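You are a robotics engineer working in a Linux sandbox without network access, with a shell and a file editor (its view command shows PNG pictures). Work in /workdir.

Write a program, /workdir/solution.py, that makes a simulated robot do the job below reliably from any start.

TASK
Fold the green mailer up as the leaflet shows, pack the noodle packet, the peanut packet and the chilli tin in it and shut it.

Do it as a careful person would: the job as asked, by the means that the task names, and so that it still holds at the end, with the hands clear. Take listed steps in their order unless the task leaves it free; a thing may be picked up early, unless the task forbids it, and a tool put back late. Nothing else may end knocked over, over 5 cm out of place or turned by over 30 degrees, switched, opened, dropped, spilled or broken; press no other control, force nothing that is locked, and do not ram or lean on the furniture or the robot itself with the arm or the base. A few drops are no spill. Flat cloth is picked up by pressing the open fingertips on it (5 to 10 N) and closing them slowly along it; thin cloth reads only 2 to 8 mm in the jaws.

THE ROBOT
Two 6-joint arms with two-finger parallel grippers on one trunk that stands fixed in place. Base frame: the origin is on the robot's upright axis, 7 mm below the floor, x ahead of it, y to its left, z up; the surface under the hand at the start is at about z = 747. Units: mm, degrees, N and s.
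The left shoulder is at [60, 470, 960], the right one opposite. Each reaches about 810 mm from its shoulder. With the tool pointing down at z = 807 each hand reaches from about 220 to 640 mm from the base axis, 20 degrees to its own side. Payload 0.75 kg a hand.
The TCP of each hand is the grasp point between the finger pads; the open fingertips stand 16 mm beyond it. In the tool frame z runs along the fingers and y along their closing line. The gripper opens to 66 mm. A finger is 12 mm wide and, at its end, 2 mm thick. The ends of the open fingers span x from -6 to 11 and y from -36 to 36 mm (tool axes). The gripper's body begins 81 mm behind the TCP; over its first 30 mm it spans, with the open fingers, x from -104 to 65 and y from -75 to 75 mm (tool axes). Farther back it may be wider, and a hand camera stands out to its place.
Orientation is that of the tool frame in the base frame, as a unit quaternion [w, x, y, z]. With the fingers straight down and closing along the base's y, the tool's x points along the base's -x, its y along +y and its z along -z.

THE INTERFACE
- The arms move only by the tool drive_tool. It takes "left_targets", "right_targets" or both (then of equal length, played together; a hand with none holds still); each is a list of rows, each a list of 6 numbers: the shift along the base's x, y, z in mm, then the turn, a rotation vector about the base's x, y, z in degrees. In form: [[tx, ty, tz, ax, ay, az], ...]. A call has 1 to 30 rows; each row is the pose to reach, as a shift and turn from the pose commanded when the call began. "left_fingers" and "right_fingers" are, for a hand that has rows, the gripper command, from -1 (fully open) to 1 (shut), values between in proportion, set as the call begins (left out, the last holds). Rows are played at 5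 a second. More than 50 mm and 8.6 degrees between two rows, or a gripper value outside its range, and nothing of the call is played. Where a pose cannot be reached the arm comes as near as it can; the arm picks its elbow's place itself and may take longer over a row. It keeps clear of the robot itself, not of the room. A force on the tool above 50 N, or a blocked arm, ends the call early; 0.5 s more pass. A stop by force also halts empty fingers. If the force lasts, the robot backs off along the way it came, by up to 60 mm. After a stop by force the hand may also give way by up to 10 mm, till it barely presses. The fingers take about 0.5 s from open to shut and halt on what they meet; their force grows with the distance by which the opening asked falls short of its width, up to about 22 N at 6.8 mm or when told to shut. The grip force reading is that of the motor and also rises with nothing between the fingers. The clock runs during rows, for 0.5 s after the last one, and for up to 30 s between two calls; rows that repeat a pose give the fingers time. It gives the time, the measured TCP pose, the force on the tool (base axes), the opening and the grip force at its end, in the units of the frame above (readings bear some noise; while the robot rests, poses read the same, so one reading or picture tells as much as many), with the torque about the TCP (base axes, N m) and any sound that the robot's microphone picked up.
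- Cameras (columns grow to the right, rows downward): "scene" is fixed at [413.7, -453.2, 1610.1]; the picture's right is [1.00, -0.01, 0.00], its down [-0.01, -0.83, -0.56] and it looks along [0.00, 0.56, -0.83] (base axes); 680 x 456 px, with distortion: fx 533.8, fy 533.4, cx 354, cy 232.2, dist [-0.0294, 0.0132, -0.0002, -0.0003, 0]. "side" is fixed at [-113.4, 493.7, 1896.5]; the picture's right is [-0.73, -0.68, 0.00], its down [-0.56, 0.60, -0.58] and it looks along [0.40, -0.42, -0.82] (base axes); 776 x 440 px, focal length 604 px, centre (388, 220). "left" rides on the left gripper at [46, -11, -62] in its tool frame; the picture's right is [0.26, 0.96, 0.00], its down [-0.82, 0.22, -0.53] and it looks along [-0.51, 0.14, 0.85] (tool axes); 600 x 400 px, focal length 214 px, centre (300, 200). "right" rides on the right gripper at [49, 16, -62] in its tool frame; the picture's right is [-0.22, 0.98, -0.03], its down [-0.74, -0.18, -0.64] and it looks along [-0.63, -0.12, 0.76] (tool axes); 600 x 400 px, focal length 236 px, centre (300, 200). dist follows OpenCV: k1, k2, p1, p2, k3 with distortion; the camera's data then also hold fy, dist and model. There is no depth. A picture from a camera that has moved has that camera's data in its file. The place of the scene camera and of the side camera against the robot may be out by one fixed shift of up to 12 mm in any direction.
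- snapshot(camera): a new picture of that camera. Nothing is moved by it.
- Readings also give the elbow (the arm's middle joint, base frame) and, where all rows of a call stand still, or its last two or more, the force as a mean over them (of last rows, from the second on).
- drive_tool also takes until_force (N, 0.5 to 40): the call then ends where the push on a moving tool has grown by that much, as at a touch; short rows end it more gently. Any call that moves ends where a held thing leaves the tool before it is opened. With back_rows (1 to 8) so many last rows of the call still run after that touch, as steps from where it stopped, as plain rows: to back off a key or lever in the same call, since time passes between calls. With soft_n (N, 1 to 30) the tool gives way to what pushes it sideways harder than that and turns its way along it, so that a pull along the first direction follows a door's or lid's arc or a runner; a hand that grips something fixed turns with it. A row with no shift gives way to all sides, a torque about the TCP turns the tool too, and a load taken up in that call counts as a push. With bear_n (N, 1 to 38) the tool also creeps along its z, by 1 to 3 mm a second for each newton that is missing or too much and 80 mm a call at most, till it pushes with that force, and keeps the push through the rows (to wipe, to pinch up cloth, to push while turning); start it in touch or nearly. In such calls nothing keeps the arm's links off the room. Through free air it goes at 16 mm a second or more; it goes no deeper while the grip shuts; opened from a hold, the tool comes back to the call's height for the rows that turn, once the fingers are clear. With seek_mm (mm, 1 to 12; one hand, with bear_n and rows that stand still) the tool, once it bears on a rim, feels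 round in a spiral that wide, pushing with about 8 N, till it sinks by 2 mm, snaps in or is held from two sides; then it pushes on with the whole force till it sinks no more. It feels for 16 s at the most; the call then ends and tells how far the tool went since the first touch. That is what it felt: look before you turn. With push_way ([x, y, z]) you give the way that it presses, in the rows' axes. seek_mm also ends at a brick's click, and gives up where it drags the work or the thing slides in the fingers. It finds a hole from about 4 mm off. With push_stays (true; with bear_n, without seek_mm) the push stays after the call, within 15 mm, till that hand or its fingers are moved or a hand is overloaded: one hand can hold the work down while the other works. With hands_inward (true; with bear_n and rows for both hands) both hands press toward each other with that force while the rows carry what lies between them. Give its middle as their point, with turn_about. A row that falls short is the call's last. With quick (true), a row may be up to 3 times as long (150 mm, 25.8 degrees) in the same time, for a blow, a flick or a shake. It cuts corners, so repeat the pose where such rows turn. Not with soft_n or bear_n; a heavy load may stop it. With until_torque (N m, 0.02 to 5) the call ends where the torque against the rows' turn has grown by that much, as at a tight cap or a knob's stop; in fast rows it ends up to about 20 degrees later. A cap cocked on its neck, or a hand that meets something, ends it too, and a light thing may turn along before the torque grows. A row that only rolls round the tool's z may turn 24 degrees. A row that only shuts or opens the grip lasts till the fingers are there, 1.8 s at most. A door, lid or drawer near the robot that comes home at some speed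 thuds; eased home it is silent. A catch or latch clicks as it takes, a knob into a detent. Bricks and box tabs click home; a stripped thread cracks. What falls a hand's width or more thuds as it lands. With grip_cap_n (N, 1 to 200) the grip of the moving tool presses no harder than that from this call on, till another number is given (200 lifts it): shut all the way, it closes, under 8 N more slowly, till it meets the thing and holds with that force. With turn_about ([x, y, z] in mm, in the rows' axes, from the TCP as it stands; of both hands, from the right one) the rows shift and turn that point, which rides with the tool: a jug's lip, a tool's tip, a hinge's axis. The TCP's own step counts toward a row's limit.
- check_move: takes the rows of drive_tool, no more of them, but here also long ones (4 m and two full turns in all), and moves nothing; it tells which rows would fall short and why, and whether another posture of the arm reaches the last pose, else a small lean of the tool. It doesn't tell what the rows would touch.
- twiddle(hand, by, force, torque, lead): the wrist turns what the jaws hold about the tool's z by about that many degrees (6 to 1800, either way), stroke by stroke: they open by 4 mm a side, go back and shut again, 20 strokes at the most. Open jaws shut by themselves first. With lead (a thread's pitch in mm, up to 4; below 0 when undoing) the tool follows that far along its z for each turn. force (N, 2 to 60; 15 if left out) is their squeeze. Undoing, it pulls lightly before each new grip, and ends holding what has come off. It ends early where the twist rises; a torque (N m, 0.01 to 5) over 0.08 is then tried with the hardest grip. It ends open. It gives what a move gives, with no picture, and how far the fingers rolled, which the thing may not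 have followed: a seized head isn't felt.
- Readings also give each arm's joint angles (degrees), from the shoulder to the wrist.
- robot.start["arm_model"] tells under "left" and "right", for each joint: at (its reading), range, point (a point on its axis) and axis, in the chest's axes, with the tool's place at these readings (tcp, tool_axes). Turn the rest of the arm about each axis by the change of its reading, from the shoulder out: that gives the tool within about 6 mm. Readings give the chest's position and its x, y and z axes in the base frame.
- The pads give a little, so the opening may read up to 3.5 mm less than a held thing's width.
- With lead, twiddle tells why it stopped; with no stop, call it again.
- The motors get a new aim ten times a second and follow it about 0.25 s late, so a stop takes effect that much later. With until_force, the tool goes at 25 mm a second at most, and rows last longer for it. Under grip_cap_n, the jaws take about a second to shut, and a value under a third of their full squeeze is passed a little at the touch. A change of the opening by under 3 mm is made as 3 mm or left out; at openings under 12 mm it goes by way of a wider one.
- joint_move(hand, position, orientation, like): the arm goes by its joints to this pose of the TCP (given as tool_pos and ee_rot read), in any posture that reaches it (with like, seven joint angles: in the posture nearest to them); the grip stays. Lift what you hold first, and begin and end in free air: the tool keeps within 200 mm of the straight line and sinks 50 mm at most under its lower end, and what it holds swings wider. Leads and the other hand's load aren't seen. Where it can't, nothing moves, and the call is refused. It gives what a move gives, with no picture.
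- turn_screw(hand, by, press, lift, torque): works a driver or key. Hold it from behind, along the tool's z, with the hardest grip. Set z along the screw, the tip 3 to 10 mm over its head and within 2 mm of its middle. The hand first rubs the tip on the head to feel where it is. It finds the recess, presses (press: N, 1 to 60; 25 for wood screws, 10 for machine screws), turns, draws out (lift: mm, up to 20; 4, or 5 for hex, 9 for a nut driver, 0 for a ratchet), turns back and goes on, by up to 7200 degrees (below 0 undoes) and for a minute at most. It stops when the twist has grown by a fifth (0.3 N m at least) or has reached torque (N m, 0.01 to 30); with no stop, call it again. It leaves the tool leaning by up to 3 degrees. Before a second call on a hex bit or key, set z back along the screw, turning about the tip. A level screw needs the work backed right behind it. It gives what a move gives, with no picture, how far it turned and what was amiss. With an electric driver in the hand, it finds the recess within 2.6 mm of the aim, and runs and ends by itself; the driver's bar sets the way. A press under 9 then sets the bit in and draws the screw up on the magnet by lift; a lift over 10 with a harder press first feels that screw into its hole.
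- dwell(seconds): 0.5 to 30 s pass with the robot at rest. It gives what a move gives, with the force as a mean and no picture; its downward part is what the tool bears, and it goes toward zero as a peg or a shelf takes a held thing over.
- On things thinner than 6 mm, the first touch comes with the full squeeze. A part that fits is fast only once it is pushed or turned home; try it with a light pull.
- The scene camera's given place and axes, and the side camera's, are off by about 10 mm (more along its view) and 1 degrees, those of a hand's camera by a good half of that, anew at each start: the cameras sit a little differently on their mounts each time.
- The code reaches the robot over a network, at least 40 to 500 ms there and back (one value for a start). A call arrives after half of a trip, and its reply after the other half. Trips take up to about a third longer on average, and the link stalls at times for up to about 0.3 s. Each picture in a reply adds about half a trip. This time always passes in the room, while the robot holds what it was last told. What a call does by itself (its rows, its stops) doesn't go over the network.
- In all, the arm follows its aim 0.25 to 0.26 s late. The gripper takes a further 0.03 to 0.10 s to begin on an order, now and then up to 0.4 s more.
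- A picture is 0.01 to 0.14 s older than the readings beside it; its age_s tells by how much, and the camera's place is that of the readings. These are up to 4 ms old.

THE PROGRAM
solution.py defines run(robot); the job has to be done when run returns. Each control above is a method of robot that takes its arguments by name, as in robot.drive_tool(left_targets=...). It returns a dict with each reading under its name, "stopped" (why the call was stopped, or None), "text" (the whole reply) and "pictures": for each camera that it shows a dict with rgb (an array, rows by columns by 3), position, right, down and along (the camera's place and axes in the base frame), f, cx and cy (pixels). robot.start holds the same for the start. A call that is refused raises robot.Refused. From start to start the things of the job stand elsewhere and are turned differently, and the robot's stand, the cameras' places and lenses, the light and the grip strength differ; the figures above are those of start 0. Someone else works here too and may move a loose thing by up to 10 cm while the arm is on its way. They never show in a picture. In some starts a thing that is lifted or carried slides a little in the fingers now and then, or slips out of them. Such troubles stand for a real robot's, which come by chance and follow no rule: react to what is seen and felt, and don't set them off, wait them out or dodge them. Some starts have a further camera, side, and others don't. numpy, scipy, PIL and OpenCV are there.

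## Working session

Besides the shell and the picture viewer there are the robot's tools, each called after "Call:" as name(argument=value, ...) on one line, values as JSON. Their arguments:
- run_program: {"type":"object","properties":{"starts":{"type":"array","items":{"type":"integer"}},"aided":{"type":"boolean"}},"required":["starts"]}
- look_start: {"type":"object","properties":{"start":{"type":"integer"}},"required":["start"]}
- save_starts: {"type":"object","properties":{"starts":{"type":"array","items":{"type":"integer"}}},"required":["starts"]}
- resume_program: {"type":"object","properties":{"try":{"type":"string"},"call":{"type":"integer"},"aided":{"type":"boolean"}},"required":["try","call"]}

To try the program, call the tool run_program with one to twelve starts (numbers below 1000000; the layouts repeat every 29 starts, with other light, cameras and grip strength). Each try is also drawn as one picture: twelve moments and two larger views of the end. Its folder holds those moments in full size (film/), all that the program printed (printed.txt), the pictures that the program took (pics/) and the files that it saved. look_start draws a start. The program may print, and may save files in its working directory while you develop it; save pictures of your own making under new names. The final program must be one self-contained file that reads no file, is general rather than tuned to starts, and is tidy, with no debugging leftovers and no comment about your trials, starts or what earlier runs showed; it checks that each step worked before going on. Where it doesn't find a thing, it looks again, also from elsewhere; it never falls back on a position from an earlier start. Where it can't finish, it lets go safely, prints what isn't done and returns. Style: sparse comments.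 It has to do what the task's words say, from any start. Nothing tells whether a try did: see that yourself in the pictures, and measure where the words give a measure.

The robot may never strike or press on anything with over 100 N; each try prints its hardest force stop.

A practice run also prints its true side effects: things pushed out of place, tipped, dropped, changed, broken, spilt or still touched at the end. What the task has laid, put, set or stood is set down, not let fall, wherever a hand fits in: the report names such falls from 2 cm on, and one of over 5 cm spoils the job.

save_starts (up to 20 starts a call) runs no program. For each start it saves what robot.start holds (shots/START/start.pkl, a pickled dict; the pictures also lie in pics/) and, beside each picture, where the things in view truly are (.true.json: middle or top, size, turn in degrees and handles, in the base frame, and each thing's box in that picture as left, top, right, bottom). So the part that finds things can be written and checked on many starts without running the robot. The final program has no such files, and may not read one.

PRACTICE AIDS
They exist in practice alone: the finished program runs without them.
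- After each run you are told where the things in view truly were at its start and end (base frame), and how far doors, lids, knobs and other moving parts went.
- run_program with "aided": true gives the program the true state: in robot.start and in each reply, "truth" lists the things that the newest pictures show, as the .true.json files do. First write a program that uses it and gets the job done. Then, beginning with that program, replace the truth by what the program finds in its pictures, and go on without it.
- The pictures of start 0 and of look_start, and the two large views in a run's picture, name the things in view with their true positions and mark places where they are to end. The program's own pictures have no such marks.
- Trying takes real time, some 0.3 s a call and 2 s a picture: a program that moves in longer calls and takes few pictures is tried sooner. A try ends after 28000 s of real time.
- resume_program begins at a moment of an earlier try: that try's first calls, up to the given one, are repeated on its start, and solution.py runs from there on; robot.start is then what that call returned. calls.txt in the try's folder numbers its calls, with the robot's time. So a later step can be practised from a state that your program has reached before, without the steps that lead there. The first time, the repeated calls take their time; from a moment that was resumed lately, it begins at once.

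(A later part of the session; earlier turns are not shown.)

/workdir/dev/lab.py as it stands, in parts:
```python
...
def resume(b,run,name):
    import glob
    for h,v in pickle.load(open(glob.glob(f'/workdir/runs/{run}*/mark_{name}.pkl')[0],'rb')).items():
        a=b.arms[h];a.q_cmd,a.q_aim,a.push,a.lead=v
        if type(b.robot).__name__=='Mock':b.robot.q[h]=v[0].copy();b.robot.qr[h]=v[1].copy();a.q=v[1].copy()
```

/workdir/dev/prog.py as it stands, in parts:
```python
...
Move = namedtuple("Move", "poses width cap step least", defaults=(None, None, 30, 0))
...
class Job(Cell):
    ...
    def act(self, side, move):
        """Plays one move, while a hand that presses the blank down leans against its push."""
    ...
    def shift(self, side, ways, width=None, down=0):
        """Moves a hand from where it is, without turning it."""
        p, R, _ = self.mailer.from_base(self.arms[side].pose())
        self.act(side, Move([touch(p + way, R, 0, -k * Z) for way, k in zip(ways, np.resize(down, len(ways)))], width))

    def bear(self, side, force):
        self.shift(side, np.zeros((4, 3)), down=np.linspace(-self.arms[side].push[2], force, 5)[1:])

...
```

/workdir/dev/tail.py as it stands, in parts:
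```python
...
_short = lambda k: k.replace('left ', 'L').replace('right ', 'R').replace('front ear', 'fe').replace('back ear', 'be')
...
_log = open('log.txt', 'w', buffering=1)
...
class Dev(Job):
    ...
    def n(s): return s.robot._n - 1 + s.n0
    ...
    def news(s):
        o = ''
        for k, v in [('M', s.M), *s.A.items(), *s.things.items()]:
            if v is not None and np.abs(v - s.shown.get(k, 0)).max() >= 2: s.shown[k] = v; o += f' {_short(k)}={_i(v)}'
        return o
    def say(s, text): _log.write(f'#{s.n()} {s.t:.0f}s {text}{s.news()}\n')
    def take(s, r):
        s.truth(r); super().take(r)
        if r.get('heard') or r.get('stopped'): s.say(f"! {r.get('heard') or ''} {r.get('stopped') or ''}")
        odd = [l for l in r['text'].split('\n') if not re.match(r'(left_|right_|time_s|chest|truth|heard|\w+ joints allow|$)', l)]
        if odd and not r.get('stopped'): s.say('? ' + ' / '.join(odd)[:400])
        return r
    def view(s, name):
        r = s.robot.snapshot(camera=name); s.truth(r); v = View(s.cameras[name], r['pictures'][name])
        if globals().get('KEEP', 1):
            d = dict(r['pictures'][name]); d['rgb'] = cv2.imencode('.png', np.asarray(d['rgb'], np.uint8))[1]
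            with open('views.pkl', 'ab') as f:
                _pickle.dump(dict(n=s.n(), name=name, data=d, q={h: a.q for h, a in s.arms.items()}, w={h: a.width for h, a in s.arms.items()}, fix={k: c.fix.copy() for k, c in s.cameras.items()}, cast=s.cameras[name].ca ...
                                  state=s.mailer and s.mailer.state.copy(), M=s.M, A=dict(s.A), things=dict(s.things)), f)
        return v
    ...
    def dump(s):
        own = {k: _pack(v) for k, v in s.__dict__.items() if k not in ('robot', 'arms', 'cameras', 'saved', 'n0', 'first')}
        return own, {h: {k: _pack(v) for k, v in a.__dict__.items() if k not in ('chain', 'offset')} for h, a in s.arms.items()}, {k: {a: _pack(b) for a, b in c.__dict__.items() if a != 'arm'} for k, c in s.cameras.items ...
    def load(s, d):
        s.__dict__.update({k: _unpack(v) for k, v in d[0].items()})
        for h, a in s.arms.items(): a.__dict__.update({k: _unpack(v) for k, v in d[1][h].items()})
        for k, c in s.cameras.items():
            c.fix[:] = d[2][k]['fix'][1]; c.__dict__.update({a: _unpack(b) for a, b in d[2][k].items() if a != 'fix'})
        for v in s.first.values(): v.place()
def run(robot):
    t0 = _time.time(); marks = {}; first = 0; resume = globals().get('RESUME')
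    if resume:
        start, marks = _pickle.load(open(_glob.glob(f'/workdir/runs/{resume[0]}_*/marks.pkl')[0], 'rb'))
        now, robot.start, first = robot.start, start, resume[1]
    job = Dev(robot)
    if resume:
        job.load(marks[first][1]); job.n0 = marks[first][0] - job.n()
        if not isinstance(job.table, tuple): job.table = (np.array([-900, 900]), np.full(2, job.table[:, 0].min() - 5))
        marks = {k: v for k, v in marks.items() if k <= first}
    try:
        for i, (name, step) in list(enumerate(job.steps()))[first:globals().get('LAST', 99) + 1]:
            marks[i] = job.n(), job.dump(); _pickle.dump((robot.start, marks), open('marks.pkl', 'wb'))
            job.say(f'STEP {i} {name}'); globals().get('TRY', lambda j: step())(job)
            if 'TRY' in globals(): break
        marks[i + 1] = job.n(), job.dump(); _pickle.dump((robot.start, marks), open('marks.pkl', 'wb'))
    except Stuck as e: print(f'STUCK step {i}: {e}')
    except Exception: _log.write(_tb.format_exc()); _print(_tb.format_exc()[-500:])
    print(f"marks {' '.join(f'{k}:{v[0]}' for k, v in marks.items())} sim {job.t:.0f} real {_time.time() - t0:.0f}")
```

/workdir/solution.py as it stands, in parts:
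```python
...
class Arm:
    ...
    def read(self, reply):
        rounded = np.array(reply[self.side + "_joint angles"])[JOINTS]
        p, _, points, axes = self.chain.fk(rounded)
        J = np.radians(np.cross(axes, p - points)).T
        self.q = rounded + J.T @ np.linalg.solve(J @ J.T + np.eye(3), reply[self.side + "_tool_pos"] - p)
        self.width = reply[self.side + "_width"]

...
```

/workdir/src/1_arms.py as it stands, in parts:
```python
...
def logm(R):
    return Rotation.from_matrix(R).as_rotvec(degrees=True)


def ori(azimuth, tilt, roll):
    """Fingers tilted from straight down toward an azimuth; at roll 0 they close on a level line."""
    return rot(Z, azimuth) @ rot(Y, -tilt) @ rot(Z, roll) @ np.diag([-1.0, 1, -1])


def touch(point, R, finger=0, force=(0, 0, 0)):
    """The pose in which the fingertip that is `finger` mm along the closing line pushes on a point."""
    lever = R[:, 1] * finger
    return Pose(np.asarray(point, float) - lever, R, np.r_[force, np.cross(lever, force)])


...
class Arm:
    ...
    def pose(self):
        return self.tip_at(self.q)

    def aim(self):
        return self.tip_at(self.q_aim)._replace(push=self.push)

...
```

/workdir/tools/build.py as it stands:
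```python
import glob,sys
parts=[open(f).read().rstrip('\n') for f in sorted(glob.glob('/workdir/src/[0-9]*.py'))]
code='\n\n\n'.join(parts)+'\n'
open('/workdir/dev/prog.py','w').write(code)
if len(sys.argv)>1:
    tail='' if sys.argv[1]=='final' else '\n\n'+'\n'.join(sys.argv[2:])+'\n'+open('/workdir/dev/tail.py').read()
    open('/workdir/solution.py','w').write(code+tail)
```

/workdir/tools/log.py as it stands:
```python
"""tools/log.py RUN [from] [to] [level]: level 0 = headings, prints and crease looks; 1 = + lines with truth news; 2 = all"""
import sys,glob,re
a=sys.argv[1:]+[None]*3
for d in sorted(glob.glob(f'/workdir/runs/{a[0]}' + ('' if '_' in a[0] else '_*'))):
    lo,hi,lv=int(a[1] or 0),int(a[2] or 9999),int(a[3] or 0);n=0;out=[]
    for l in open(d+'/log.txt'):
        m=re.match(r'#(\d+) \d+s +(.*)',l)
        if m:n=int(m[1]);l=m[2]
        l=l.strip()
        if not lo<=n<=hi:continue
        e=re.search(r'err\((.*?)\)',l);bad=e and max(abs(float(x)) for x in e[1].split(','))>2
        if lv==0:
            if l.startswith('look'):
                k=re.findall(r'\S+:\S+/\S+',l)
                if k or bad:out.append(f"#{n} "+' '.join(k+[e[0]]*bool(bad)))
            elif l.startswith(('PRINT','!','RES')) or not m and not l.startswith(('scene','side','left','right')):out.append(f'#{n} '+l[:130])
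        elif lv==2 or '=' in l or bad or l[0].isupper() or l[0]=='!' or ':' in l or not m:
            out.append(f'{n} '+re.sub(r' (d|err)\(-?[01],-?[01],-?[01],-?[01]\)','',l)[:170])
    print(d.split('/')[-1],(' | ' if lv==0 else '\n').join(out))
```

```bash
cd /workdir && python3 - <<'E'
p='dev/tail.py';s=open(p).read()
s=s.replace('''    def say(s, text): _log.write(f'#{s.n()} {s.t:.0f}s {text}{s.news()}\\n')
''','''    def say(s, text):
        _log.write(f'#{s.n()} {s.t:.0f}s {text}{s.news()}\\n')
        if s.mailer and text[0] not in '!?':
            with open('spots.pkl', 'ab') as f: _pickle.dump((s.n(), s.dump()), f)
    def peek(s):
        for c in s.cameras: s.view(c)
        s.say('PEEK ' + ' '.join(f'{_short(k)}:{s.A[k]:.0f}' for k in ('front', 'back', 'left top', 'right top') if k in s.A))
''')
s=s.replace('''        job.load(marks[first][1]);''','''        if len(resume) > 2:
            with open(_glob.glob(f'/workdir/runs/{resume[0]}_*/spots.pkl')[0], 'rb') as f:
                while f.peek(1):
                    spot = _pickle.load(f)
                    if spot[0] == resume[2]: marks[first] = spot
        job.load(marks[first][1]);''')
s=s.replace("{resume[0]}_*/","{resume[0]}{\"\" if \"_\" in resume[0] else \"_*\"}/")
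open(p,'w').write(s)
E
python3 tools/build.py dev "RESUME=('106',5)" "def TRY(j):
    side='left'; mailer, rest = j.mailer, finish_roll(side) + seat_tabs(side)
    j.make_room((side, begin_roll(side) + rest), ('right', HOLD_INSIDE), ('right', draw_ears()))
    j.hold('right', HOLD_INSIDE, 22); j.perform(side, begin_roll(side), rest)
    mailer.fold(side, {'outer': 90, 'top': 42, 'inner': 36, 'back ear': 92, 'front ear': 92})
    j.let_go('right'); j.approach('right', draw_ears()); j.look(); j.peek()
    for m in draw_ears(): j.act('right', m._replace(poses=[p._replace(p=p.p-5*U) for p in m.poses]))
    j.look(); j.peek()
    for m in finish_roll(side)[:-1]: j.act(side, m)
    j.peek()
    for w, cap in ((16,None),(12,None),(0,6),(0,10),(0,None)):
        j.act(side, Move([astride(side, 0)]*8, w, cap)); j.peek()
        j.act(side, Move([astride(side, d) for d in (3,6,9,12,12,12)])); j.peek()
        if j.clicks>1: break
" && python3 -c "import ast;ast.parse(open('/workdir/solution.py').read())"
```

```text
(no output)
```

Call:
resume_program(try="106_start12", call=222, aided=true)

```text
start 12: the program ran to its end; ended at 449 s after 119 calls; force stops 0; side effects: kit box left side is still touched; kit box left inner is still touched; kit box right front ear is still touched; kit box right back ear is still touched; picture: runs/107_start12/film.png
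truly, at the start (base frame, mm): green mailer middle [331.0, -129.0, 747.0], turned -90.0 degrees; noodle packet middle [297.0, 224.0, 764.0], turned 72.0 degrees; green mailer inside top [335.0, -129.0, 749.0], turned -90.0 degrees; peanut packet middle [385.0, 182.0, 763.0], turned -5.0 degrees; chilli tin middle [452.0, 210.0, 763.0], turned -78.0 degrees; green mailer front wall middle [243.0, -129.0, 747.0], turned to 0.0 degrees (shut 90.0, open 0.0); green mailer back wall middle [419.0, -128.0, 747.0], turned to -0.0 degrees (shut 90.0, open 0.0); small goods board middle [379.0, 206.0, 750.0], turned -99.0 degrees; green mailer left outer wall middle [330.0, -4.0, 747.0], turned to -0.0 degrees (shut 90.0, open 0.0); green mailer left front ear middle [244.0, -14.0, 747.0], turned to -0.0 degrees (shut 90.0, open 0.0); green mailer left back ear middle [417.0, -13.0, 747.0], turned to 0.0 degrees (shut 90.0, open 0.0); green mailer left wall top middle [330.0, 31.0, 747.0], turned to 0.0 degrees (shut 90.0, open 0.0); green mailer right outer wall middle [331.0, -254.0, 747.0], turned to -0.0 degrees (shut 90.0, open 0.0); green mailer right front ear middle [245.0, -244.0, 747.0], turned to -0.0 degrees (shut 90.0, open 0.0); green mailer right back ear middle [418.0, -243.0, 747.0], turned to 0.0 degrees (shut 90.0, open 0.0); green mailer left inner wall middle [330.0, 66.0, 747.0], turned to 0.0 degrees (shut 90.0, open 0.0)
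truly, at the end (base frame, mm): green mailer middle [415.0, -64.0, 747.0], turned -103.0 degrees; noodle packet middle [297.0, 224.0, 764.0], turned 72.0 degrees; green mailer inside top [419.0, -65.0, 749.0], turned -103.0 degrees; peanut packet middle [385.0, 182.0, 763.0], turned -5.0 degrees; chilli tin middle [452.0, 210.0, 763.0], turned -78.0 degrees; green mailer left inner wall middle [431.0, 12.0, 787.0], turned to 115.6 degrees (shut 90.0, open 0.0); green mailer left outer wall middle [435.0, 27.0, 779.0], turned to 89.7 degrees (shut 90.0, open 0.0); green mailer left wall top middle [434.0, 25.0, 813.0], turned to 43.0 degrees (shut 90.0, open 0.0); green mailer right front ear middle [361.0, -155.0, 777.0], turned to 64.8 degrees (shut 90.0, open 0.0); green mailer right back ear middle [434.0, -167.0, 783.0], turned to 74.3 degrees (shut 90.0, open 0.0); green mailer left back ear middle [473.0, 15.0, 783.0], turned to 89.4 degrees (shut 90.0, open 0.0); green mailer right outer wall middle [388.0, -186.0, 748.0], turned to 0.2 degrees (shut 90.0, open 0.0); green mailer right wall top middle [380.0, -220.0, 748.0], turned to 0.0 degrees (shut 90.0, open 0.0); green mailer front wall middle [360.0, -52.0, 779.0], turned to 91.5 degrees (shut 90.0, open 0.0); green mailer right lid wing middle [475.0, -185.0, 862.0], turned to 3.8 degrees (shut 90.0, open 0.0); green mailer back wall middle [478.0, -78.0, 778.0], turned to 75.3 degrees (shut 90.0, open 0.0)
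truly, parts that move: green mailer front wall turns from 90 (shut) to 0 (open) degrees: 0 at the start, -0.2 to 141.7 on the way, 91.5 at the end; green mailer back wall turns from 90 (shut) to 0 (open) degrees: -0 at the start, -0 to 80.4 on the way, 75.3 at the end; green mailer left outer wall turns from 90 (shut) to 0 (open) degrees: -0 at the start, -0.1 to 96.7 on the way, 89.7 at the end; green mailer left front ear turns from 90 (shut) to 0 (open) degrees: -0 at the start, -25.7 to 130.3 on the way, 89.5 at the end; green mailer left back ear turns from 90 (shut) to 0 (open) degrees: 0 at the start, -15.2 to 136.3 on the way, 89.4 at the end; green mailer left wall top turns from 90 (shut) to 0 (open) degrees: 0 at the start, 0 to 58.1 on the way, 43 at the end; green mailer right outer wall turns from 90 (shut) to 0 (open) degrees: -0 at the start, -0 to 0.2 on the way, 0.2 at the end; green mailer right front ear turns from 90 (shut) to 0 (open) degrees: -0 at the start, -10.9 to 133.3 on the way, 64.8 at the end
marks 0:0 1:48 2:97 3:150 4:209 5:222 6:341 sim 448 real 190
```

```bash
cd /workdir && python3 tools/log.py 107 255 999 2
```

```text
107_start12 256 look (420,-63,748,-12)
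257 go1 l(0,242,69) e(-1,0,-0) L(3,-1,0) w46 Louter=39
258 l(3,163,82) e(-1,1,-1) L(-2,1,2) w30 Louter=58 Lfe=74
259 l(9,101,85) e(3,4,1) L(-2,1,-1) w66 front=67 Louter=92 Lfe=94 Lbe=94 Ltop=8 Linner=7
260 l(12,71,59) e(5,2,7) L(0,-1,-5) w66 Louter=97 Lfe=109 Lbe=110 Ltop=40 Linner=19
261 r(-8,-41,8) e(1,1,1) L(0,1,-1) w32
262 r(-8,-42,32) e(0,-1,-1) L(-1,-1,1) w32 Ltop=42
264 go2 r(0,-129,85) e(0,1,0) L(1,1,-2) w32
266 look (420,-63,748,-12)
270 PEEK front:67 back:68 Ltop:42 Rtop:0
271 r(-7,-84,64) e(-2,-2,-0) L(2,4,-8) w66
272 r(-8,-83,63) e(-3,-1,1) L(3,5,-17) w53
273 r(-6,-82,61) e(-1,0,2) L(1,2,-14) w41 Louter=94 Lbe=105 Ltop=46 Rfe=66
274 r(-2,-81,58) e(3,1,3) L(-1,0,-14) w31 Louter=92 Lfe=105 Lbe=101 Ltop=49
275 r(2,-83,52) e(7,-1,1) L(-2,-1,-16) w20 Lfe=90 Lbe=97 Ltop=52
276 r(2,-84,50) e(7,-2,1) L(-1,1,-14) w14
278 look (421,-64,748,-12)
282 PEEK front:67 back:70 Ltop:52 Rtop:0
283 l(11,71,49) e(4,0,6) L(1,-1,-4) w63 front=92 Ltop=57 Linner=36
284 l(15,71,52) e(8,-1,15) L(1,-2,-8) w54 M=417,-67,747,-14,0 Linner=39
285 l(9,74,39) e(6,-2,9) L(-3,2,-3) w40 Lbe=94 Ltop=41 Linner=89
286 l(9,77,40) e(7,-3,13) L(1,-1,-7) w33 Ltop=34 Linner=103
287 l(9,78,40) e(8,-6,17) L(-2,1,-8) w29 Louter=89 Lbe=89 Linner=110
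291 PEEK front:92 back:70 Ltop:32 Rtop:0 Ltop=32
292 l(3,80,43) e(6,-10,16) L(-8,7,-2) w28 M=415,-65,747,-13,0
296 PEEK front:92 back:70 Ltop:30 Rtop:0
297 l(3,81,43) e(6,-10,16) L(-7,6,-13) w27 Linner=112
301 PEEK front:92 back:70 Ltop:30 Rtop:0
302 l(3,81,44) e(6,-10,17) L(-4,4,-1) w27
306 PEEK front:92 back:72 Ltop:30 Rtop:0 back=72
307 l(3,81,43) e(6,-10,16) L(-5,5,-13) w27
311 PEEK front:92 back:72 Ltop:31 Rtop:0
312 l(3,80,43) e(6,-10,16) L(-5,5,-0) w29 Linner=109
316 PEEK front:92 back:72 Ltop:32 Rtop:0
317 l(-2,78,33) e(1,-13,6) L(-9,9,-7) w35 Ltop=34
321 PEEK front:92 back:73 Ltop:34 Rtop:0
322 l(-3,78,34) e(0,-12,7) L(-5,6,2) w34
326 PEEK front:92 back:73 Ltop:34 Rtop:0
327 l(-3,79,33) e(0,-11,6) L(-8,8,-7) w33
331 PEEK front:92 back:74 Ltop:36 Rtop:0
332 l(-4,82,32) e(-1,-9,5) L(-3,4,1) w27 back=74 Ltop=38 Linner=114
336 PEEK front:92 back:74 Ltop:38 Rtop:0
337 l(-3,84,30) e(0,-7,3) L(-3,4,-10) w23 Ltop=42
341 PEEK front:92 back:75 Ltop:43 Rtop:0
341 PRINT marks 0:0 1:48 2:97 3:150 4:209 5:222 6:341 sim 448 real 190
```

```bash
cd /workdir && cat > dev/exp.py <<'E'
def jaws(z, down=0, v=-58, u=0):
    return touch((u + 5, v, z), ori(81, 68, 0), 0, -down * Z)
def rollerr(j):
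    a=j.arms['right'];return logm(a.aim().R.T@a.pose().R).round(1).tolist()
def draw(j,u=0,F=24):
    j.act('right', Move([jaws(88,v=-110,u=u),jaws(84,u=u),jaws(74,u=u),jaws(71,2,u=u),jaws(71,4,u=u)],66))
    j.bear('right',F);j.say(f'ROLL {rollerr(j)}')
    for w in (54,42,32,24):
        j.shift('right',[0*Z]*3,w,F);j.say(f'ROLL {rollerr(j)}')
    j.peek()
def undraw(j):
    j.bear('right',0);j.act('right',Move([jaws(88)]*3))
E
python3 tools/build.py dev "RESUME=('107',5,270)" "$(cat dev/exp.py)" "def TRY(j):
    side='left'
    for u in (-5,5): draw(j,u); undraw(j)
    draw(j)
    for m in finish_roll(side)[:-1]: j.act(side, m)
    j.peek()
    for w, cap in ((16,None),(12,None),(0,6),(0,10),(0,None)):
        j.act(side, Move([astride(side, 0)]*8, w, cap))
        j.act(side, Move([astride(side, d) for d in (3,6,9,12,12,12)]))
        if j.clicks>1: break
"
```

```text
(no output)
```

Call:
resume_program(try="107_start12", call=270, aided=true)

```text
start 12: the program ran to its end; ended at 465 s after 53 calls; force stops 0; side effects: kit box left side is still touched; kit box left inner is still touched; kit box front is still touched; kit box right front ear is still touched; picture: runs/108_start12/film.png
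truly, at the start (base frame, mm): green mailer middle [331.0, -129.0, 747.0], turned -90.0 degrees; noodle packet middle [297.0, 224.0, 764.0], turned 72.0 degrees; green mailer inside top [335.0, -129.0, 749.0], turned -90.0 degrees; peanut packet middle [385.0, 182.0, 763.0], turned -5.0 degrees; chilli tin middle [452.0, 210.0, 763.0], turned -78.0 degrees; green mailer front wall middle [243.0, -129.0, 747.0], turned to 0.0 degrees (shut 90.0, open 0.0); green mailer back wall middle [419.0, -128.0, 747.0], turned to -0.0 degrees (shut 90.0, open 0.0); small goods board middle [379.0, 206.0, 750.0], turned -99.0 degrees; green mailer left outer wall middle [330.0, -4.0, 747.0], turned to -0.0 degrees (shut 90.0, open 0.0); green mailer left front ear middle [244.0, -14.0, 747.0], turned to -0.0 degrees (shut 90.0, open 0.0); green mailer left back ear middle [417.0, -13.0, 747.0], turned to 0.0 degrees (shut 90.0, open 0.0); green mailer left wall top middle [330.0, 31.0, 747.0], turned to 0.0 degrees (shut 90.0, open 0.0); green mailer right outer wall middle [331.0, -254.0, 747.0], turned to -0.0 degrees (shut 90.0, open 0.0); green mailer right front ear middle [245.0, -244.0, 747.0], turned to -0.0 degrees (shut 90.0, open 0.0); green mailer right back ear middle [418.0, -243.0, 747.0], turned to 0.0 degrees (shut 90.0, open 0.0); green mailer left inner wall middle [330.0, 66.0, 747.0], turned to 0.0 degrees (shut 90.0, open 0.0)
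truly, at the end (base frame, mm): green mailer middle [417.0, -66.0, 747.0], turned -102.0 degrees; noodle packet middle [297.0, 224.0, 764.0], turned 72.0 degrees; peanut packet middle [385.0, 182.0, 763.0], turned -5.0 degrees; chilli tin middle [452.0, 210.0, 763.0], turned -78.0 degrees; green mailer left inner wall middle [436.0, 19.0, 782.0], turned to 114.2 degrees (shut 90.0, open 0.0); green mailer left outer wall middle [437.0, 25.0, 779.0], turned to 90.2 degrees (shut 90.0, open 0.0); green mailer left front ear middle [406.0, 28.0, 777.0], turned to 89.8 degrees (shut 90.0, open 0.0); green mailer left wall top middle [436.0, 21.0, 812.0], turned to 65.7 degrees (shut 90.0, open 0.0); green mailer right front ear middle [361.0, -159.0, 777.0], turned to 58.5 degrees (shut 90.0, open 0.0); green mailer right back ear middle [429.0, -168.0, 779.0], turned to 74.1 degrees (shut 90.0, open 0.0); green mailer right outer wall middle [390.0, -188.0, 748.0], turned to 0.8 degrees (shut 90.0, open 0.0); green mailer front wall middle [363.0, -54.0, 779.0], turned to 91.3 degrees (shut 90.0, open 0.0); green mailer right lid wing middle [454.0, -182.0, 866.0], turned to 3.5 degrees (shut 90.0, open 0.0); green mailer back wall middle [474.0, -79.0, 779.0], turned to 87.5 degrees (shut 90.0, open 0.0); green mailer right wall top middle [383.0, -222.0, 748.0], turned to 0.0 degrees (shut 90.0, open 0.0); green mailer left lid wing middle [501.0, 23.0, 866.0], turned to -1.1 degrees (shut 90.0, open 0.0)
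truly, parts that move: green mailer front wall turns from 90 (shut) to 0 (open) degrees: 0 at the start, 0 to 92.5 on the way, 91.3 at the end; green mailer back wall turns from 90 (shut) to 0 (open) degrees: -0 at the start, -0 to 91.6 on the way, 87.5 at the end; green mailer left outer wall turns from 90 (shut) to 0 (open) degrees: -0 at the start, -0 to 96.7 on the way, 90.2 at the end; green mailer left front ear turns from 90 (shut) to 0 (open) degrees: -0 at the start, -0 to 109.7 on the way, 89.8 at the end; green mailer left back ear turns from 90 (shut) to 0 (open) degrees: 0 at the start, 0 to 110.1 on the way, 95.8 at the end; green mailer left wall top turns from 90 (shut) to 0 (open) degrees: 0 at the start, 0 to 70.7 on the way, 65.7 at the end; green mailer right outer wall turns from 90 (shut) to 0 (open) degrees: -0 at the start, -0 to 1.9 on the way, 0.8 at the end; green mailer right front ear turns from 90 (shut) to 0 (open) degrees: -0 at the start, -0 to 62 on the way, 58.5 at the end
marks 0:0 1:48 2:97 3:150 4:209 5:270 6:323 sim 465 real 117
```

```bash
cd /workdir && python3 tools/log.py 108 255 999 2
```

```text
108_start12 270 STEP 5 locking the left side
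271 r(-2,-61,65) e(-2,-3,-6) L(0,0,-0) w66
272 r(-8,-62,61) e(-6,-1,-4) L(5,8,-29) w65 back=72
272 ROLL [-0.9, 0.4, -1.3]
273 r(-8,-63,60) e(0,-1,-1) L(1,3,-32) w53 front=72 back=75 Louter=94 Lfe=105 Lbe=108 Ltop=46 Rfe=59
273 ROLL [0.0, -0.3, 1.4]
274 r(-7,-64,58) e(0,-1,-1) L(1,3,-30) w42 front=78 Lbe=102 Ltop=49 Rfe=57
274 ROLL [-0.0, -0.2, 1.0]
275 r(-7,-65,57) e(0,-1,-2) L(1,3,-28) w31 M=416,-64,749,-12,1 front=83 Louter=92 Lbe=98 Ltop=52
275 ROLL [-0.0, -0.0, 2.2]
276 r(-3,-67,54) e(4,-2,-2) L(-2,0,-26) w24 M=416,-65,751,-13,2 front=91 Lfe=90 Lbe=96 Ltop=57 Rfe=51 Rbe=73
276 ROLL [0.6, -0.0, 1.6]
280 PEEK front:91 back:75 Ltop:57 Rtop:0
281 r(-2,-66,58) e(1,1,4) L(1,1,-1) w24 M=416,-66,747,-12,0 Ltop=54 Rfe=58 Linner=16
282 r(6,-58,89) e(1,0,1) L(1,2,-1) w24
283 r(7,-61,64) e(-3,-3,-7) L(-1,-2,-0) w66
284 r(3,-62,62) e(-5,-1,-3) L(7,12,-29) w65 back=79
284 ROLL [-1.0, 0.4, -2.1]
285 r(-3,-62,59) e(-6,0,-3) L(3,4,-29) w54 front=88 back=89
285 ROLL [-0.8, 0.1, 0.3]
286 r(-4,-62,58) e(-1,0,-1) L(1,2,-30) w41 front=92
286 ROLL [-0.2, -0.2, 1.3]
287 r(-7,-61,57) e(-3,0,-1) L(2,3,-31) w33
287 ROLL [-0.5, -0.2, 1.5]
288 r(-11,-61,56) e(-3,0,-1) L(2,2,-32) w24
288 ROLL [-0.4, -0.4, 1.8]
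292 PEEK front:92 back:91 Ltop:54 Rtop:0
293 r(-11,-60,58) e(0,1,2) L(2,3,-4) w24
294 r(6,-57,90) e(1,1,2) L(0,0,2) w24
295 r(2,-60,65) e(-3,-2,-6) L(-1,-2,2) w66 front=89
296 r(-3,-61,60) e(-5,-1,-5) L(5,9,-29) w66 front=86 Rbe=75
296 ROLL [-1.0, 0.5, -0.4]
297 r(-3,-61,60) e(0,0,-0) L(0,1,-30) w55 front=91 back=91 Lwing=-3
297 ROLL [0.0, -0.4, 0.8]
298 r(-3,-62,58) e(0,-1,-2) L(1,2,-24) w42 lid=-3
298 ROLL [-0.1, 0.3, -0.7]
299 r(-5,-62,56) e(-2,0,-2) L(2,3,-30) w32
299 ROLL [-0.2, -0.1, 2.6]
300 r(-8,-61,55) e(-3,1,-0) L(2,2,-32) w24
300 ROLL [-0.4, -0.4, 1.5]
304 PEEK front:92 back:91 Ltop:54 Rtop:0
305 l(12,71,49) e(5,1,6) L(-1,0,-2) w63 Ltop=68 Linner=22
306 l(16,70,54) e(10,-2,17) L(-2,1,-6) w53
307 l(20,73,60) e(16,-3,29) L(0,-1,-13) w42 M=416,-68,747,-13,0
308 l(0,77,26) e(-2,-3,-1) L(0,1,-1) w31 Ltop=71 Rfe=60 Linner=82
309 l(-1,83,22) e(-2,-1,-2) L(-2,2,0) w22 back=89 Linner=97
313 PEEK front:91 back:89 Ltop:70 Rtop:0
314 l(-5,86,29) e(-2,-4,2) L(-3,3,3) w16 Louter=90 Linner=103
315 l(-10,87,18) e(-7,-3,-9) L(-3,4,-2) w17 Linner=106
316 l(-5,86,26) e(-2,-5,-1) L(-2,3,1) w13 Ltop=68
317 l(-9,88,18) e(-6,-3,-9) L(1,1,-4) w13 Linner=111
318 l(-7,87,22) e(-4,-4,-5) L(-1,2,1) w9 M=418,-68,749,-13,1 Linner=113
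319 l(-9,88,18) e(-6,-3,-9) L(-1,2,-6) w9 M=417,-67,747,-12,0
320 l(-8,88,22) e(-5,-3,-5) L(0,2,4) w8 M=417,-67,749,-13,1
321 l(-9,88,18) e(-6,-2,-9) L(-2,3,-5) w9 M=417,-67,747,-13,0
322 l(-8,88,22) e(-5,-3,-5) L(4,-2,-1) w9 M=418,-67,749,-13,1 Ltop=66
323 l(-9,88,18) e(-6,-2,-9) L(-3,3,-3) w9 M=417,-66,747,-12,0
323 PRINT marks 0:0 1:48 2:97 3:150 4:209 5:270 6:323 sim 465 real 117
```

```bash
cd /workdir && python3 tools/build.py dev "RESUME=('108',5,304)" "$(cat dev/exp.py)" "def TRY(j):
    side='left'
    j.shift('right',[0*Z]*3,31,14); j.peek()
    for m in finish_roll(side)[:-1]: j.act(side, m)
    j.peek()
    for w, cap in ((16,None),(12,None),(0,6),(0,10),(0,None)):
        j.act(side, Move([astride(side, 0)]*8, w, cap))
        j.act(side, Move([astride(side, d) for d in (3,6,9,12,12,12)]))
        if j.clicks>1: break
"
```

```text
(no output)
```

Call:
resume_program(try="108_start12", call=304, aided=true)

```text
start 12: the program ran to its end; ended at 469 s after 24 calls; force stops 0; side effects: kit box left side is still touched; kit box left inner is still touched; kit box right front ear is still touched; picture: runs/109_start12/film.png
truly, at the start (base frame, mm): green mailer middle [331.0, -129.0, 747.0], turned -90.0 degrees; noodle packet middle [297.0, 224.0, 764.0], turned 72.0 degrees; green mailer inside top [335.0, -129.0, 749.0], turned -90.0 degrees; peanut packet middle [385.0, 182.0, 763.0], turned -5.0 degrees; chilli tin middle [452.0, 210.0, 763.0], turned -78.0 degrees; green mailer front wall middle [243.0, -129.0, 747.0], turned to 0.0 degrees (shut 90.0, open 0.0); green mailer back wall middle [419.0, -128.0, 747.0], turned to -0.0 degrees (shut 90.0, open 0.0); small goods board middle [379.0, 206.0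, 750.0], turned -99.0 degrees; green mailer left outer wall middle [330.0, -4.0, 747.0], turned to -0.0 degrees (shut 90.0, open 0.0); green mailer left front ear middle [244.0, -14.0, 747.0], turned to -0.0 degrees (shut 90.0, open 0.0); green mailer left back ear middle [417.0, -13.0, 747.0], turned to 0.0 degrees (shut 90.0, open 0.0); green mailer left wall top middle [330.0, 31.0, 747.0], turned to 0.0 degrees (shut 90.0, open 0.0); green mailer right outer wall middle [331.0, -254.0, 747.0], turned to -0.0 degrees (shut 90.0, open 0.0); green mailer right front ear middle [245.0, -244.0, 747.0], turned to -0.0 degrees (shut 90.0, open 0.0); green mailer right back ear middle [418.0, -243.0, 747.0], turned to 0.0 degrees (shut 90.0, open 0.0); green mailer left inner wall middle [330.0, 66.0, 747.0], turned to 0.0 degrees (shut 90.0, open 0.0)
truly, at the end (base frame, mm): green mailer middle [411.0, -59.0, 748.0], turned -99.0 degrees; noodle packet middle [297.0, 224.0, 764.0], turned 72.0 degrees; peanut packet middle [385.0, 182.0, 763.0], turned -5.0 degrees; chilli tin middle [452.0, 210.0, 763.0], turned -78.0 degrees; green mailer left outer wall middle [425.0, 33.0, 779.0], turned to 90.2 degrees (shut 90.0, open 0.0); green mailer left inner wall middle [424.0, 27.0, 782.0], turned to 110.8 degrees (shut 90.0, open 0.0); green mailer left front ear middle [393.0, 35.0, 778.0], turned to 89.7 degrees (shut 90.0, open 0.0); green mailer left wall top middle [424.0, 30.0, 812.0], turned to 69.2 degrees (shut 90.0, open 0.0); green mailer right back ear middle [430.0, -159.0, 779.0], turned to 75.2 degrees (shut 90.0, open 0.0); green mailer right front ear middle [353.0, -162.0, 778.0], turned to 36.3 degrees (shut 90.0, open 0.0); green mailer right outer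 wall middle [392.0, -183.0, 748.0], turned to 0.8 degrees (shut 90.0, open 0.0); green mailer right lid wing middle [456.0, -172.0, 866.0], turned to 3.5 degrees (shut 90.0, open 0.0); green mailer front wall middle [354.0, -51.0, 779.0], turned to 89.1 degrees (shut 90.0, open 0.0); green mailer right wall top middle [387.0, -217.0, 748.0], turned to 0.0 degrees (shut 90.0, open 0.0); green mailer back wall middle [468.0, -68.0, 779.0], turned to 87.4 degrees (shut 90.0, open 0.0); green mailer lid middle [473.0, -68.0, 865.0], turned to -0.7 degrees (shut 90.0, open 0.0)
truly, parts that move: green mailer front wall turns from 90 (shut) to 0 (open) degrees: 0 at the start, 0 to 92.5 on the way, 89.1 at the end; green mailer back wall turns from 90 (shut) to 0 (open) degrees: -0 at the start, -0 to 91.3 on the way, 87.4 at the end; green mailer left outer wall turns from 90 (shut) to 0 (open) degrees: -0 at the start, -0 to 96.7 on the way, 90.2 at the end; green mailer left front ear turns from 90 (shut) to 0 (open) degrees: -0 at the start, -0 to 109.7 on the way, 89.7 at the end; green mailer left back ear turns from 90 (shut) to 0 (open) degrees: 0 at the start, 0 to 110.1 on the way, 90 at the end; green mailer left wall top turns from 90 (shut) to 0 (open) degrees: 0 at the start, 0 to 74.8 on the way, 69.2 at the end; green mailer right outer wall turns from 90 (shut) to 0 (open) degrees: -0 at the start, -0 to 5 on the way, 0.8 at the end; green mailer right front ear turns from 90 (shut) to 0 (open) degrees: -0 at the start, -0 to 67.8 on the way, 36.3 at the end
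marks 0:0 1:48 2:97 3:150 4:209 5:304 6:328 sim 468 real 66
```

```bash
cd /workdir && python3 tools/log.py 109 255 999 2
```

```text
109_start12 304 STEP 5 locking the left side
305 r(-5,-62,55) e(2,-1,-1) L(0,1,-14) w30 Lbe=90
309 PEEK front:92 back:91 Ltop:55 Rtop:0
310 l(12,71,50) e(5,1,7) L(6,-5,-7) w63 M=416,-68,747,-12,0 Ltop=67 Linner=22
311 l(13,69,49) e(6,-3,12) L(2,-2,-2) w54 Ltop=70 Linner=30
312 l(1,73,29) e(-3,-3,-1) L(1,0,-2) w42 M=416,-70,747,-13,0 Louter=86 Rfe=60 Linner=69 lid=-1
313 l(0,78,26) e(-2,-2,-1) L(0,0,-2) w33 Ltop=73 Linner=81
314 l(-3,81,22) e(-3,-3,-1) L(1,0,-1) w23 Louter=89 Linner=91
318 PEEK front:91 back:90 Ltop:75 Rtop:0
319 l(-7,84,29) e(-4,-7,2) L(0,2,-0) w16 M=415,-68,748,-12,0 Linner=97
320 l(-9,90,13) e(-6,-1,-14) L(-4,4,-1) w16 back=88 Ltop=70 Linner=110
321 l(-2,89,28) e(1,-2,1) L(-2,2,0) w13 M=413,-64,748,-10,0
322 l(-15,93,4) e(-12,2,-23) L(-1,2,0) w13 M=410,-61,747,-8,0 Rfe=57
323 l(-7,89,20) e(-4,-2,-7) L(0,1,4) w9 M=413,-64,756,-10,5 Router=5 Rfe=68
324 l(-14,92,5) e(-11,1,-22) L(-2,3,3) w9 M=410,-61,748,-8,0 Router=1 Rfe=51
325 l(-7,90,20) e(-4,-1,-7) L(-3,3,3) w9 M=413,-63,755,-10,5 Router=5 Rfe=60
326 l(-14,93,5) e(-11,2,-22) L(-4,5,4) w9 M=410,-60,748,-8,0 Router=1 Rfe=45
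327 l(-6,91,20) e(-3,0,-7) L(-1,1,3) w9 M=414,-62,756,-11,5 Router=5 Rfe=53
328 l(-13,94,5) e(-10,3,-22) L(-1,2,3) w9 M=411,-59,748,-9,0 Router=1 Rfe=36
328 PRINT marks 0:0 1:48 2:97 3:150 4:209 5:304 6:328 sim 468 real 66
```

```bash
cd /workdir && python3 tools/build.py dev "RESUME=('108',5,304)" "$(cat dev/exp.py)" "def TRY(j):
    side='left'
    j.act(side, roll_over(side, [92], 18)); undraw(j); j.peek()
    for m in finish_roll(side)[:-1]: j.act(side, m); j.say('RES '+' '.join('%.1f'%j.A[k] for k in ('front','back','left top','left inner')))
    for w, cap in ((16,None),(12,None),(0,6),(0,10),(0,None)):
        j.act(side, Move([astride(side, 0)]*8, w, cap))
        if not w: j.act(side, Move([astride(side, d) for d in (2,4,6,6,6,3)]))
        j.say('RES '+' '.join('%.1f'%j.A[k] for k in ('front','back','left top','left inner')))
        if j.clicks>1: break
"
```

```text
(no output)
```

Call:
resume_program(try="108_start12", call=304, aided=true)

```text
start 12: the program ran to its end; ended at 465 s after 20 calls; force stops 0; side effects: kit box left side is still touched; kit box left inner is still touched; picture: runs/110_start12/film.png
truly, at the start (base frame, mm): green mailer middle [331.0, -129.0, 747.0], turned -90.0 degrees; noodle packet middle [297.0, 224.0, 764.0], turned 72.0 degrees; green mailer inside top [335.0, -129.0, 749.0], turned -90.0 degrees; peanut packet middle [385.0, 182.0, 763.0], turned -5.0 degrees; chilli tin middle [452.0, 210.0, 763.0], turned -78.0 degrees; green mailer front wall middle [243.0, -129.0, 747.0], turned to 0.0 degrees (shut 90.0, open 0.0); green mailer back wall middle [419.0, -128.0, 747.0], turned to -0.0 degrees (shut 90.0, open 0.0); small goods board middle [379.0, 206.0, 750.0],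 turned -99.0 degrees; green mailer left outer wall middle [330.0, -4.0, 747.0], turned to -0.0 degrees (shut 90.0, open 0.0); green mailer left front ear middle [244.0, -14.0, 747.0], turned to -0.0 degrees (shut 90.0, open 0.0); green mailer left back ear middle [417.0, -13.0, 747.0], turned to 0.0 degrees (shut 90.0, open 0.0); green mailer left wall top middle [330.0, 31.0, 747.0], turned to 0.0 degrees (shut 90.0, open 0.0); green mailer right outer wall middle [331.0, -254.0, 747.0], turned to -0.0 degrees (shut 90.0, open 0.0); green mailer right front ear middle [245.0, -244.0, 747.0], turned to -0.0 degrees (shut 90.0, open 0.0); green mailer right back ear middle [418.0, -243.0, 747.0], turned to 0.0 degrees (shut 90.0, open 0.0); green mailer left inner wall middle [330.0, 66.0, 747.0], turned to 0.0 degrees (shut 90.0, open 0.0)
truly, at the end (base frame, mm): green mailer middle [414.0, -64.0, 747.0], turned -101.0 degrees; noodle packet middle [297.0, 224.0, 764.0], turned 72.0 degrees; green mailer inside top [418.0, -65.0, 749.0], turned -101.0 degrees; peanut packet middle [385.0, 182.0, 763.0], turned -5.0 degrees; chilli tin middle [452.0, 210.0, 763.0], turned -78.0 degrees; green mailer left inner wall middle [431.0, 21.0, 782.0], turned to 109.9 degrees (shut 90.0, open 0.0); green mailer left outer wall middle [432.0, 27.0, 779.0], turned to 90.1 degrees (shut 90.0, open 0.0); green mailer left wall top middle [432.0, 24.0, 812.0], turned to 70.2 degrees (shut 90.0, open 0.0); green mailer left front ear middle [398.0, 31.0, 780.0], turned to 89.6 degrees (shut 90.0, open 0.0); green mailer left back ear middle [465.0, 18.0, 779.0], turned to 89.6 degrees (shut 90.0, open 0.0); green mailer right lid wing middle [456.0, -180.0, 866.0], turned to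 6.5 degrees (shut 90.0, open 0.0); green mailer right back ear middle [430.0, -166.0, 779.0], turned to 74.0 degrees (shut 90.0, open 0.0); green mailer right front ear middle [357.0, -158.0, 780.0], turned to 59.1 degrees (shut 90.0, open 0.0); green mailer lid middle [479.0, -77.0, 865.0], turned to -0.4 degrees (shut 90.0, open 0.0); green mailer left lid wing middle [500.0, 26.0, 865.0], turned to -1.1 degrees (shut 90.0, open 0.0); green mailer front wall middle [356.0, -53.0, 779.0], turned to 84.1 degrees (shut 90.0, open 0.0)
truly, parts that move: green mailer front wall turns from 90 (shut) to 0 (open) degrees: 0 at the start, 0 to 92.5 on the way, 84.1 at the end; green mailer back wall turns from 90 (shut) to 0 (open) degrees: -0 at the start, -0 to 91.2 on the way, 85.6 at the end; green mailer left outer wall turns from 90 (shut) to 0 (open) degrees: -0 at the start, -0 to 90.3 on the way, 90.1 at the end; green mailer left front ear turns from 90 (shut) to 0 (open) degrees: -0 at the start, -0 to 89.7 on the way, 89.6 at the end; green mailer left back ear turns from 90 (shut) to 0 (open) degrees: 0 at the start, 0 to 89.8 on the way, 89.6 at the end; green mailer left wall top turns from 90 (shut) to 0 (open) degrees: 0 at the start, 0 to 97.5 on the way, 70.2 at the end; green mailer right outer wall turns from 90 (shut) to 0 (open) degrees: -0 at the start, -0 to 0.4 on the way, 0.4 at the end; green mailer right front ear turns from 90 (shut) to 0 (open) degrees: -0 at the start, -0 to 59.1 on the way, 59.1 at the end
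marks 0:0 1:48 2:97 3:150 4:209 5:304 6:324 sim 465 real 54
```

```bash
cd /workdir && python3 tools/log.py 110 255 999 2
```

```text
110_start12 304 STEP 5 locking the left side
305 l(11,72,51) e(4,1,4) L(-1,0,-5) w66 Ltop=66 Linner=18
306 r(-7,-60,57) e(1,1,2) L(-1,-2,-1) w24
307 r(4,-58,89) e(-1,0,1) L(0,-1,-0) w24
311 PEEK front:92 back:90 Ltop:66 Rtop:0 Lbe=90
312 l(10,71,48) e(3,0,5) L(1,-1,-4) w63 Ltop=70 Linner=22
312 RES 92.4 89.7 69.6 22.5
313 l(15,68,54) e(8,-3,17) L(-1,1,-8) w56 M=416,-68,747,-12,0 back=87
313 RES 92.4 87.4 70.1 22.4
314 l(17,69,60) e(13,-7,29) L(0,0,-13) w42 M=416,-71,747,-13,0 lid=-1
314 RES 92.4 86.7 69.4 23.4
315 l(1,77,27) e(-1,-3,0) L(1,-1,-4) w31 M=415,-67,747,-11,0 front=86 Louter=89 Ltop=98 Linner=52 Rwing=6
315 RES 85.8 86.7 97.5 52.3
316 l(0,79,26) e(-1,-5,2) L(3,-1,-2) w23 M=413,-68,747,-12,0 Linner=64
316 RES 85.8 86.0 97.5 63.6
317 l(-3,85,33) e(0,-6,6) L(-4,4,2) w21 M=413,-62,750,-11,2 Linner=66
317 RES 85.8 86.0 96.0 65.8
318 l(-3,85,33) e(0,-6,6) L(-4,4,1) w20 Ltop=95
318 RES 85.8 86.0 94.7 67.6
319 l(-3,88,30) e(0,-3,3) L(2,-1,-4) w22 M=413,-60,748,-11,1 Linner=68
320 l(-3,90,28) e(0,-1,1) L(-2,1,-2) w22 M=413,-58,748,-11,0
320 RES 85.8 85.9 94.0 68.4
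321 l(0,87,31) e(3,-3,4) L(-3,2,-1) w21 M=415,-60,749,-12,1
322 l(-2,89,28) e(1,-1,1) L(-1,1,-1) w21 M=413,-59,747,-11,0
322 RES 85.7 85.9 93.7 68.9
323 l(0,90,31) e(3,-1,4) L(0,0,-1) w8 M=415,-64,749,-11,1 Ltop=70 Linner=110
324 l(-1,90,29) e(2,-1,2) L(-1,1,-3) w8 M=414,-64,747,-11,0
324 RES 84.1 85.6 70.2 109.9
324 PRINT marks 0:0 1:48 2:97 3:150 4:209 5:304 6:324 sim 465 real 54
```

```bash
cd /workdir && python3 tools/build.py dev "RESUME=('110',5,324)" "$(cat dev/exp.py)" "def TRY(j):
    side='left'
    def res(t): j.say(f'RES {t} '+' '.join('%.1f'%j.A[k] for k in ('front','back','left top','left inner')))
    for w, cap, F in ((0,8,5),(0,5,3),(12,None,0),(0,5,3),(0,8,6),(0,12,9),(0,16,12),(0,None,16)):
        j.act(side, Move([astride(side, 0)]*8, w, cap)); res((w,cap))
        if F: j.act(side, Move([astride(side, F*d) for d in (.3,.6,1,1,1,1)])); res(F)
        if j.clicks>1: break
"
```

```text
(no output)
```

Call:
resume_program(try="110_start12", call=324, aided=true)

```text
start 12: the program ran to its end; ended at 496 s after 15 calls; force stops 0; side effects: kit box left side is still touched; kit box left inner is still touched; picture: runs/111_start12/film.png
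truly, at the start (base frame, mm): green mailer middle [331.0, -129.0, 747.0], turned -90.0 degrees; noodle packet middle [297.0, 224.0, 764.0], turned 72.0 degrees; green mailer inside top [335.0, -129.0, 749.0], turned -90.0 degrees; peanut packet middle [385.0, 182.0, 763.0], turned -5.0 degrees; chilli tin middle [452.0, 210.0, 763.0], turned -78.0 degrees; green mailer front wall middle [243.0, -129.0, 747.0], turned to 0.0 degrees (shut 90.0, open 0.0); green mailer back wall middle [419.0, -128.0, 747.0], turned to -0.0 degrees (shut 90.0, open 0.0); small goods board middle [379.0, 206.0, 750.0], turned -99.0 degrees; green mailer left outer wall middle [330.0, -4.0, 747.0], turned to -0.0 degrees (shut 90.0, open 0.0); green mailer left front ear middle [244.0, -14.0, 747.0], turned to -0.0 degrees (shut 90.0, open 0.0); green mailer left back ear middle [417.0, -13.0, 747.0], turned to 0.0 degrees (shut 90.0, open 0.0); green mailer left wall top middle [330.0, 31.0, 747.0], turned to 0.0 degrees (shut 90.0, open 0.0); green mailer right outer wall middle [331.0, -254.0, 747.0], turned to -0.0 degrees (shut 90.0, open 0.0); green mailer right front ear middle [245.0, -244.0, 747.0], turned to -0.0 degrees (shut 90.0, open 0.0); green mailer right back ear middle [418.0, -243.0, 747.0], turned to 0.0 degrees (shut 90.0, open 0.0); green mailer left inner wall middle [330.0, 66.0, 747.0], turned to 0.0 degrees (shut 90.0, open 0.0)
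truly, at the end (base frame, mm): green mailer middle [413.0, -60.0, 747.0], turned -101.0 degrees; noodle packet middle [297.0, 224.0, 764.0], turned 72.0 degrees; green mailer inside top [417.0, -61.0, 749.0], turned -101.0 degrees; peanut packet middle [385.0, 182.0, 763.0], turned -5.0 degrees; chilli tin middle [452.0, 210.0, 763.0], turned -78.0 degrees; green mailer left outer wall middle [430.0, 31.0, 779.0], turned to 90.3 degrees (shut 90.0, open 0.0); green mailer left inner wall middle [429.0, 25.0, 781.0], turned to 105.4 degrees (shut 90.0, open 0.0); green mailer left front ear middle [395.0, 35.0, 780.0], turned to 89.8 degrees (shut 90.0, open 0.0); green mailer left wall top middle [429.0, 28.0, 811.0], turned to 74.8 degrees (shut 90.0, open 0.0); green mailer left back ear middle [463.0, 22.0, 780.0], turned to 89.8 degrees (shut 90.0, open 0.0); green mailer right lid wing middle [456.0, -175.0, 866.0], turned to 6.5 degrees (shut 90.0, open 0.0); green mailer right back ear middle [429.0, -162.0, 779.0], turned to 74.0 degrees (shut 90.0, open 0.0); green mailer right front ear middle [356.0, -154.0, 780.0], turned to 59.1 degrees (shut 90.0, open 0.0); green mailer lid middle [478.0, -72.0, 865.0], turned to -0.4 degrees (shut 90.0, open 0.0); green mailer front wall middle [354.0, -49.0, 779.0], turned to 83.5 degrees (shut 90.0, open 0.0); green mailer right outer wall middle [390.0, -183.0, 748.0], turned to 0.7 degrees (shut 90.0, open 0.0)
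truly, parts that move: green mailer front wall turns from 90 (shut) to 0 (open) degrees: 0 at the start, 0 to 92.5 on the way, 83.5 at the end; green mailer back wall turns from 90 (shut) to 0 (open) degrees: -0 at the start, -0 to 91.2 on the way, 85.4 at the end; green mailer left outer wall turns from 90 (shut) to 0 (open) degrees: -0 at the start, -0 to 90.3 on the way, 90.3 at the end; green mailer left front ear turns from 90 (shut) to 0 (open) degrees: -0 at the start, -0 to 89.8 on the way, 89.8 at the end; green mailer left back ear turns from 90 (shut) to 0 (open) degrees: 0 at the start, 0 to 89.8 on the way, 89.8 at the end; green mailer left wall top turns from 90 (shut) to 0 (open) degrees: 0 at the start, 0 to 97.5 on the way, 74.8 at the end; green mailer right outer wall turns from 90 (shut) to 0 (open) degrees: -0 at the start, -0 to 1.8 on the way, 0.7 at the end; green mailer right front ear turns from 90 (shut) to 0 (open) degrees: -0 at the start, -0 to 59.1 on the way, 59.1 at the end
marks 0:0 1:48 2:97 3:150 4:209 5:324 6:339 sim 496 real 52
```

```bash
cd /workdir && python3 tools/log.py 111 255 999 2
```

```text
111_start12 324 STEP 5 locking the left side
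325 l(-1,90,30) e(2,-1,3) L(-1,0,-1) w8
325 RES (0, 8) 84.1 85.6 70.3 109.8
326 l(-1,90,30) e(2,-1,3) L(-1,1,-6) w8
326 RES 5 84.0 85.6 70.3 109.8
327 l(-1,89,30) e(2,-1,3) L(-2,1,-1) w8
327 RES (0, 5) 84.0 85.6 70.4 109.7
328 l(-1,89,29) e(2,-1,2) L(-2,1,-4) w8
328 RES 3 84.0 85.6 70.4 109.7
329 l(-2,90,28) e(1,-1,1) L(-1,1,-1) w13
329 RES (12, None) 83.9 85.5 69.4 109.3
330 l(-4,91,28) e(-1,1,1) L(3,-2,-4) w10 M=413,-62,747,-11,0 front=84
330 RES (0, 5) 83.8 85.5 69.4 109.3
331 l(-3,91,26) e(0,0,-1) L(-4,3,-1) w10 back=85
331 RES 3 83.7 85.4 69.3 109.4
332 l(-3,91,26) e(0,0,-1) L(-5,4,2) w8
332 RES (0, 8) 83.6 85.4 69.7 110.3
333 l(-4,91,25) e(-1,1,-2) L(0,0,-5) w8
333 RES 6 83.6 85.4 70.5 109.6
334 l(-3,90,27) e(0,0,-0) L(0,0,1) w8
334 RES (0, 12) 83.6 85.4 70.6 109.4
335 l(-3,91,24) e(0,1,-3) L(-2,1,-7) w9 Ltop=72
335 RES 9 83.6 85.4 71.8 108.3
336 l(-2,91,26) e(1,1,-1) L(2,-2,-2) w8 Linner=108
336 RES (0, 16) 83.5 85.4 72.1 108.0
337 l(-5,91,19) e(-2,1,-8) L(-4,3,-6) w9
337 RES 12 83.5 85.4 73.4 106.7
338 l(-4,91,25) e(-1,1,-2) L(0,0,-1) w8 M=415,-62,751,-11,2 Ltop=74
338 RES (0, None) 83.5 85.4 73.9 106.3
339 l(-8,94,13) e(-5,3,-14) L(-4,3,-8) w8 M=413,-60,747,-11,0 Linner=105
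339 RES 16 83.5 85.4 74.8 105.4
339 PRINT marks 0:0 1:48 2:97 3:150 4:209 5:324 6:339 sim 496 real 52
```

```bash
cd /workdir && python3 tools/build.py dev "RESUME=('110',5,324)" "$(cat dev/exp.py)" "def TRY(j):
    side='left'
    def res(t): j.say(f'RES {t} '+' '.join('%.1f'%j.A[k] for k in ('front','back','left outer','left top','left inner')))
    j.act(side, Move([astride(side, 0)]*8, 24)); res(24)
    j.take(j.robot.dwell(seconds=8)); j.peek(); res(24)
    j.shift(side,[30*Z,58*Z]); res('up')
    R=rot(V,-20)@ori(-90,0,0)
    j.act(side, Move([touch((-3,89.5,85),R)]*3,0)); j.look(); res('over')
    j.act(side, Move([touch((-3,89.5,z),R) for z in (80,72,69,67)])); res('on')
    for F in (8,14,20,26,32,38):
        j.act(side, Move([touch((-3,89.5,66),R,0,-F*Z)]*4)); res(F)
        if j.clicks>1: break
"
```

```text
(no output)
```

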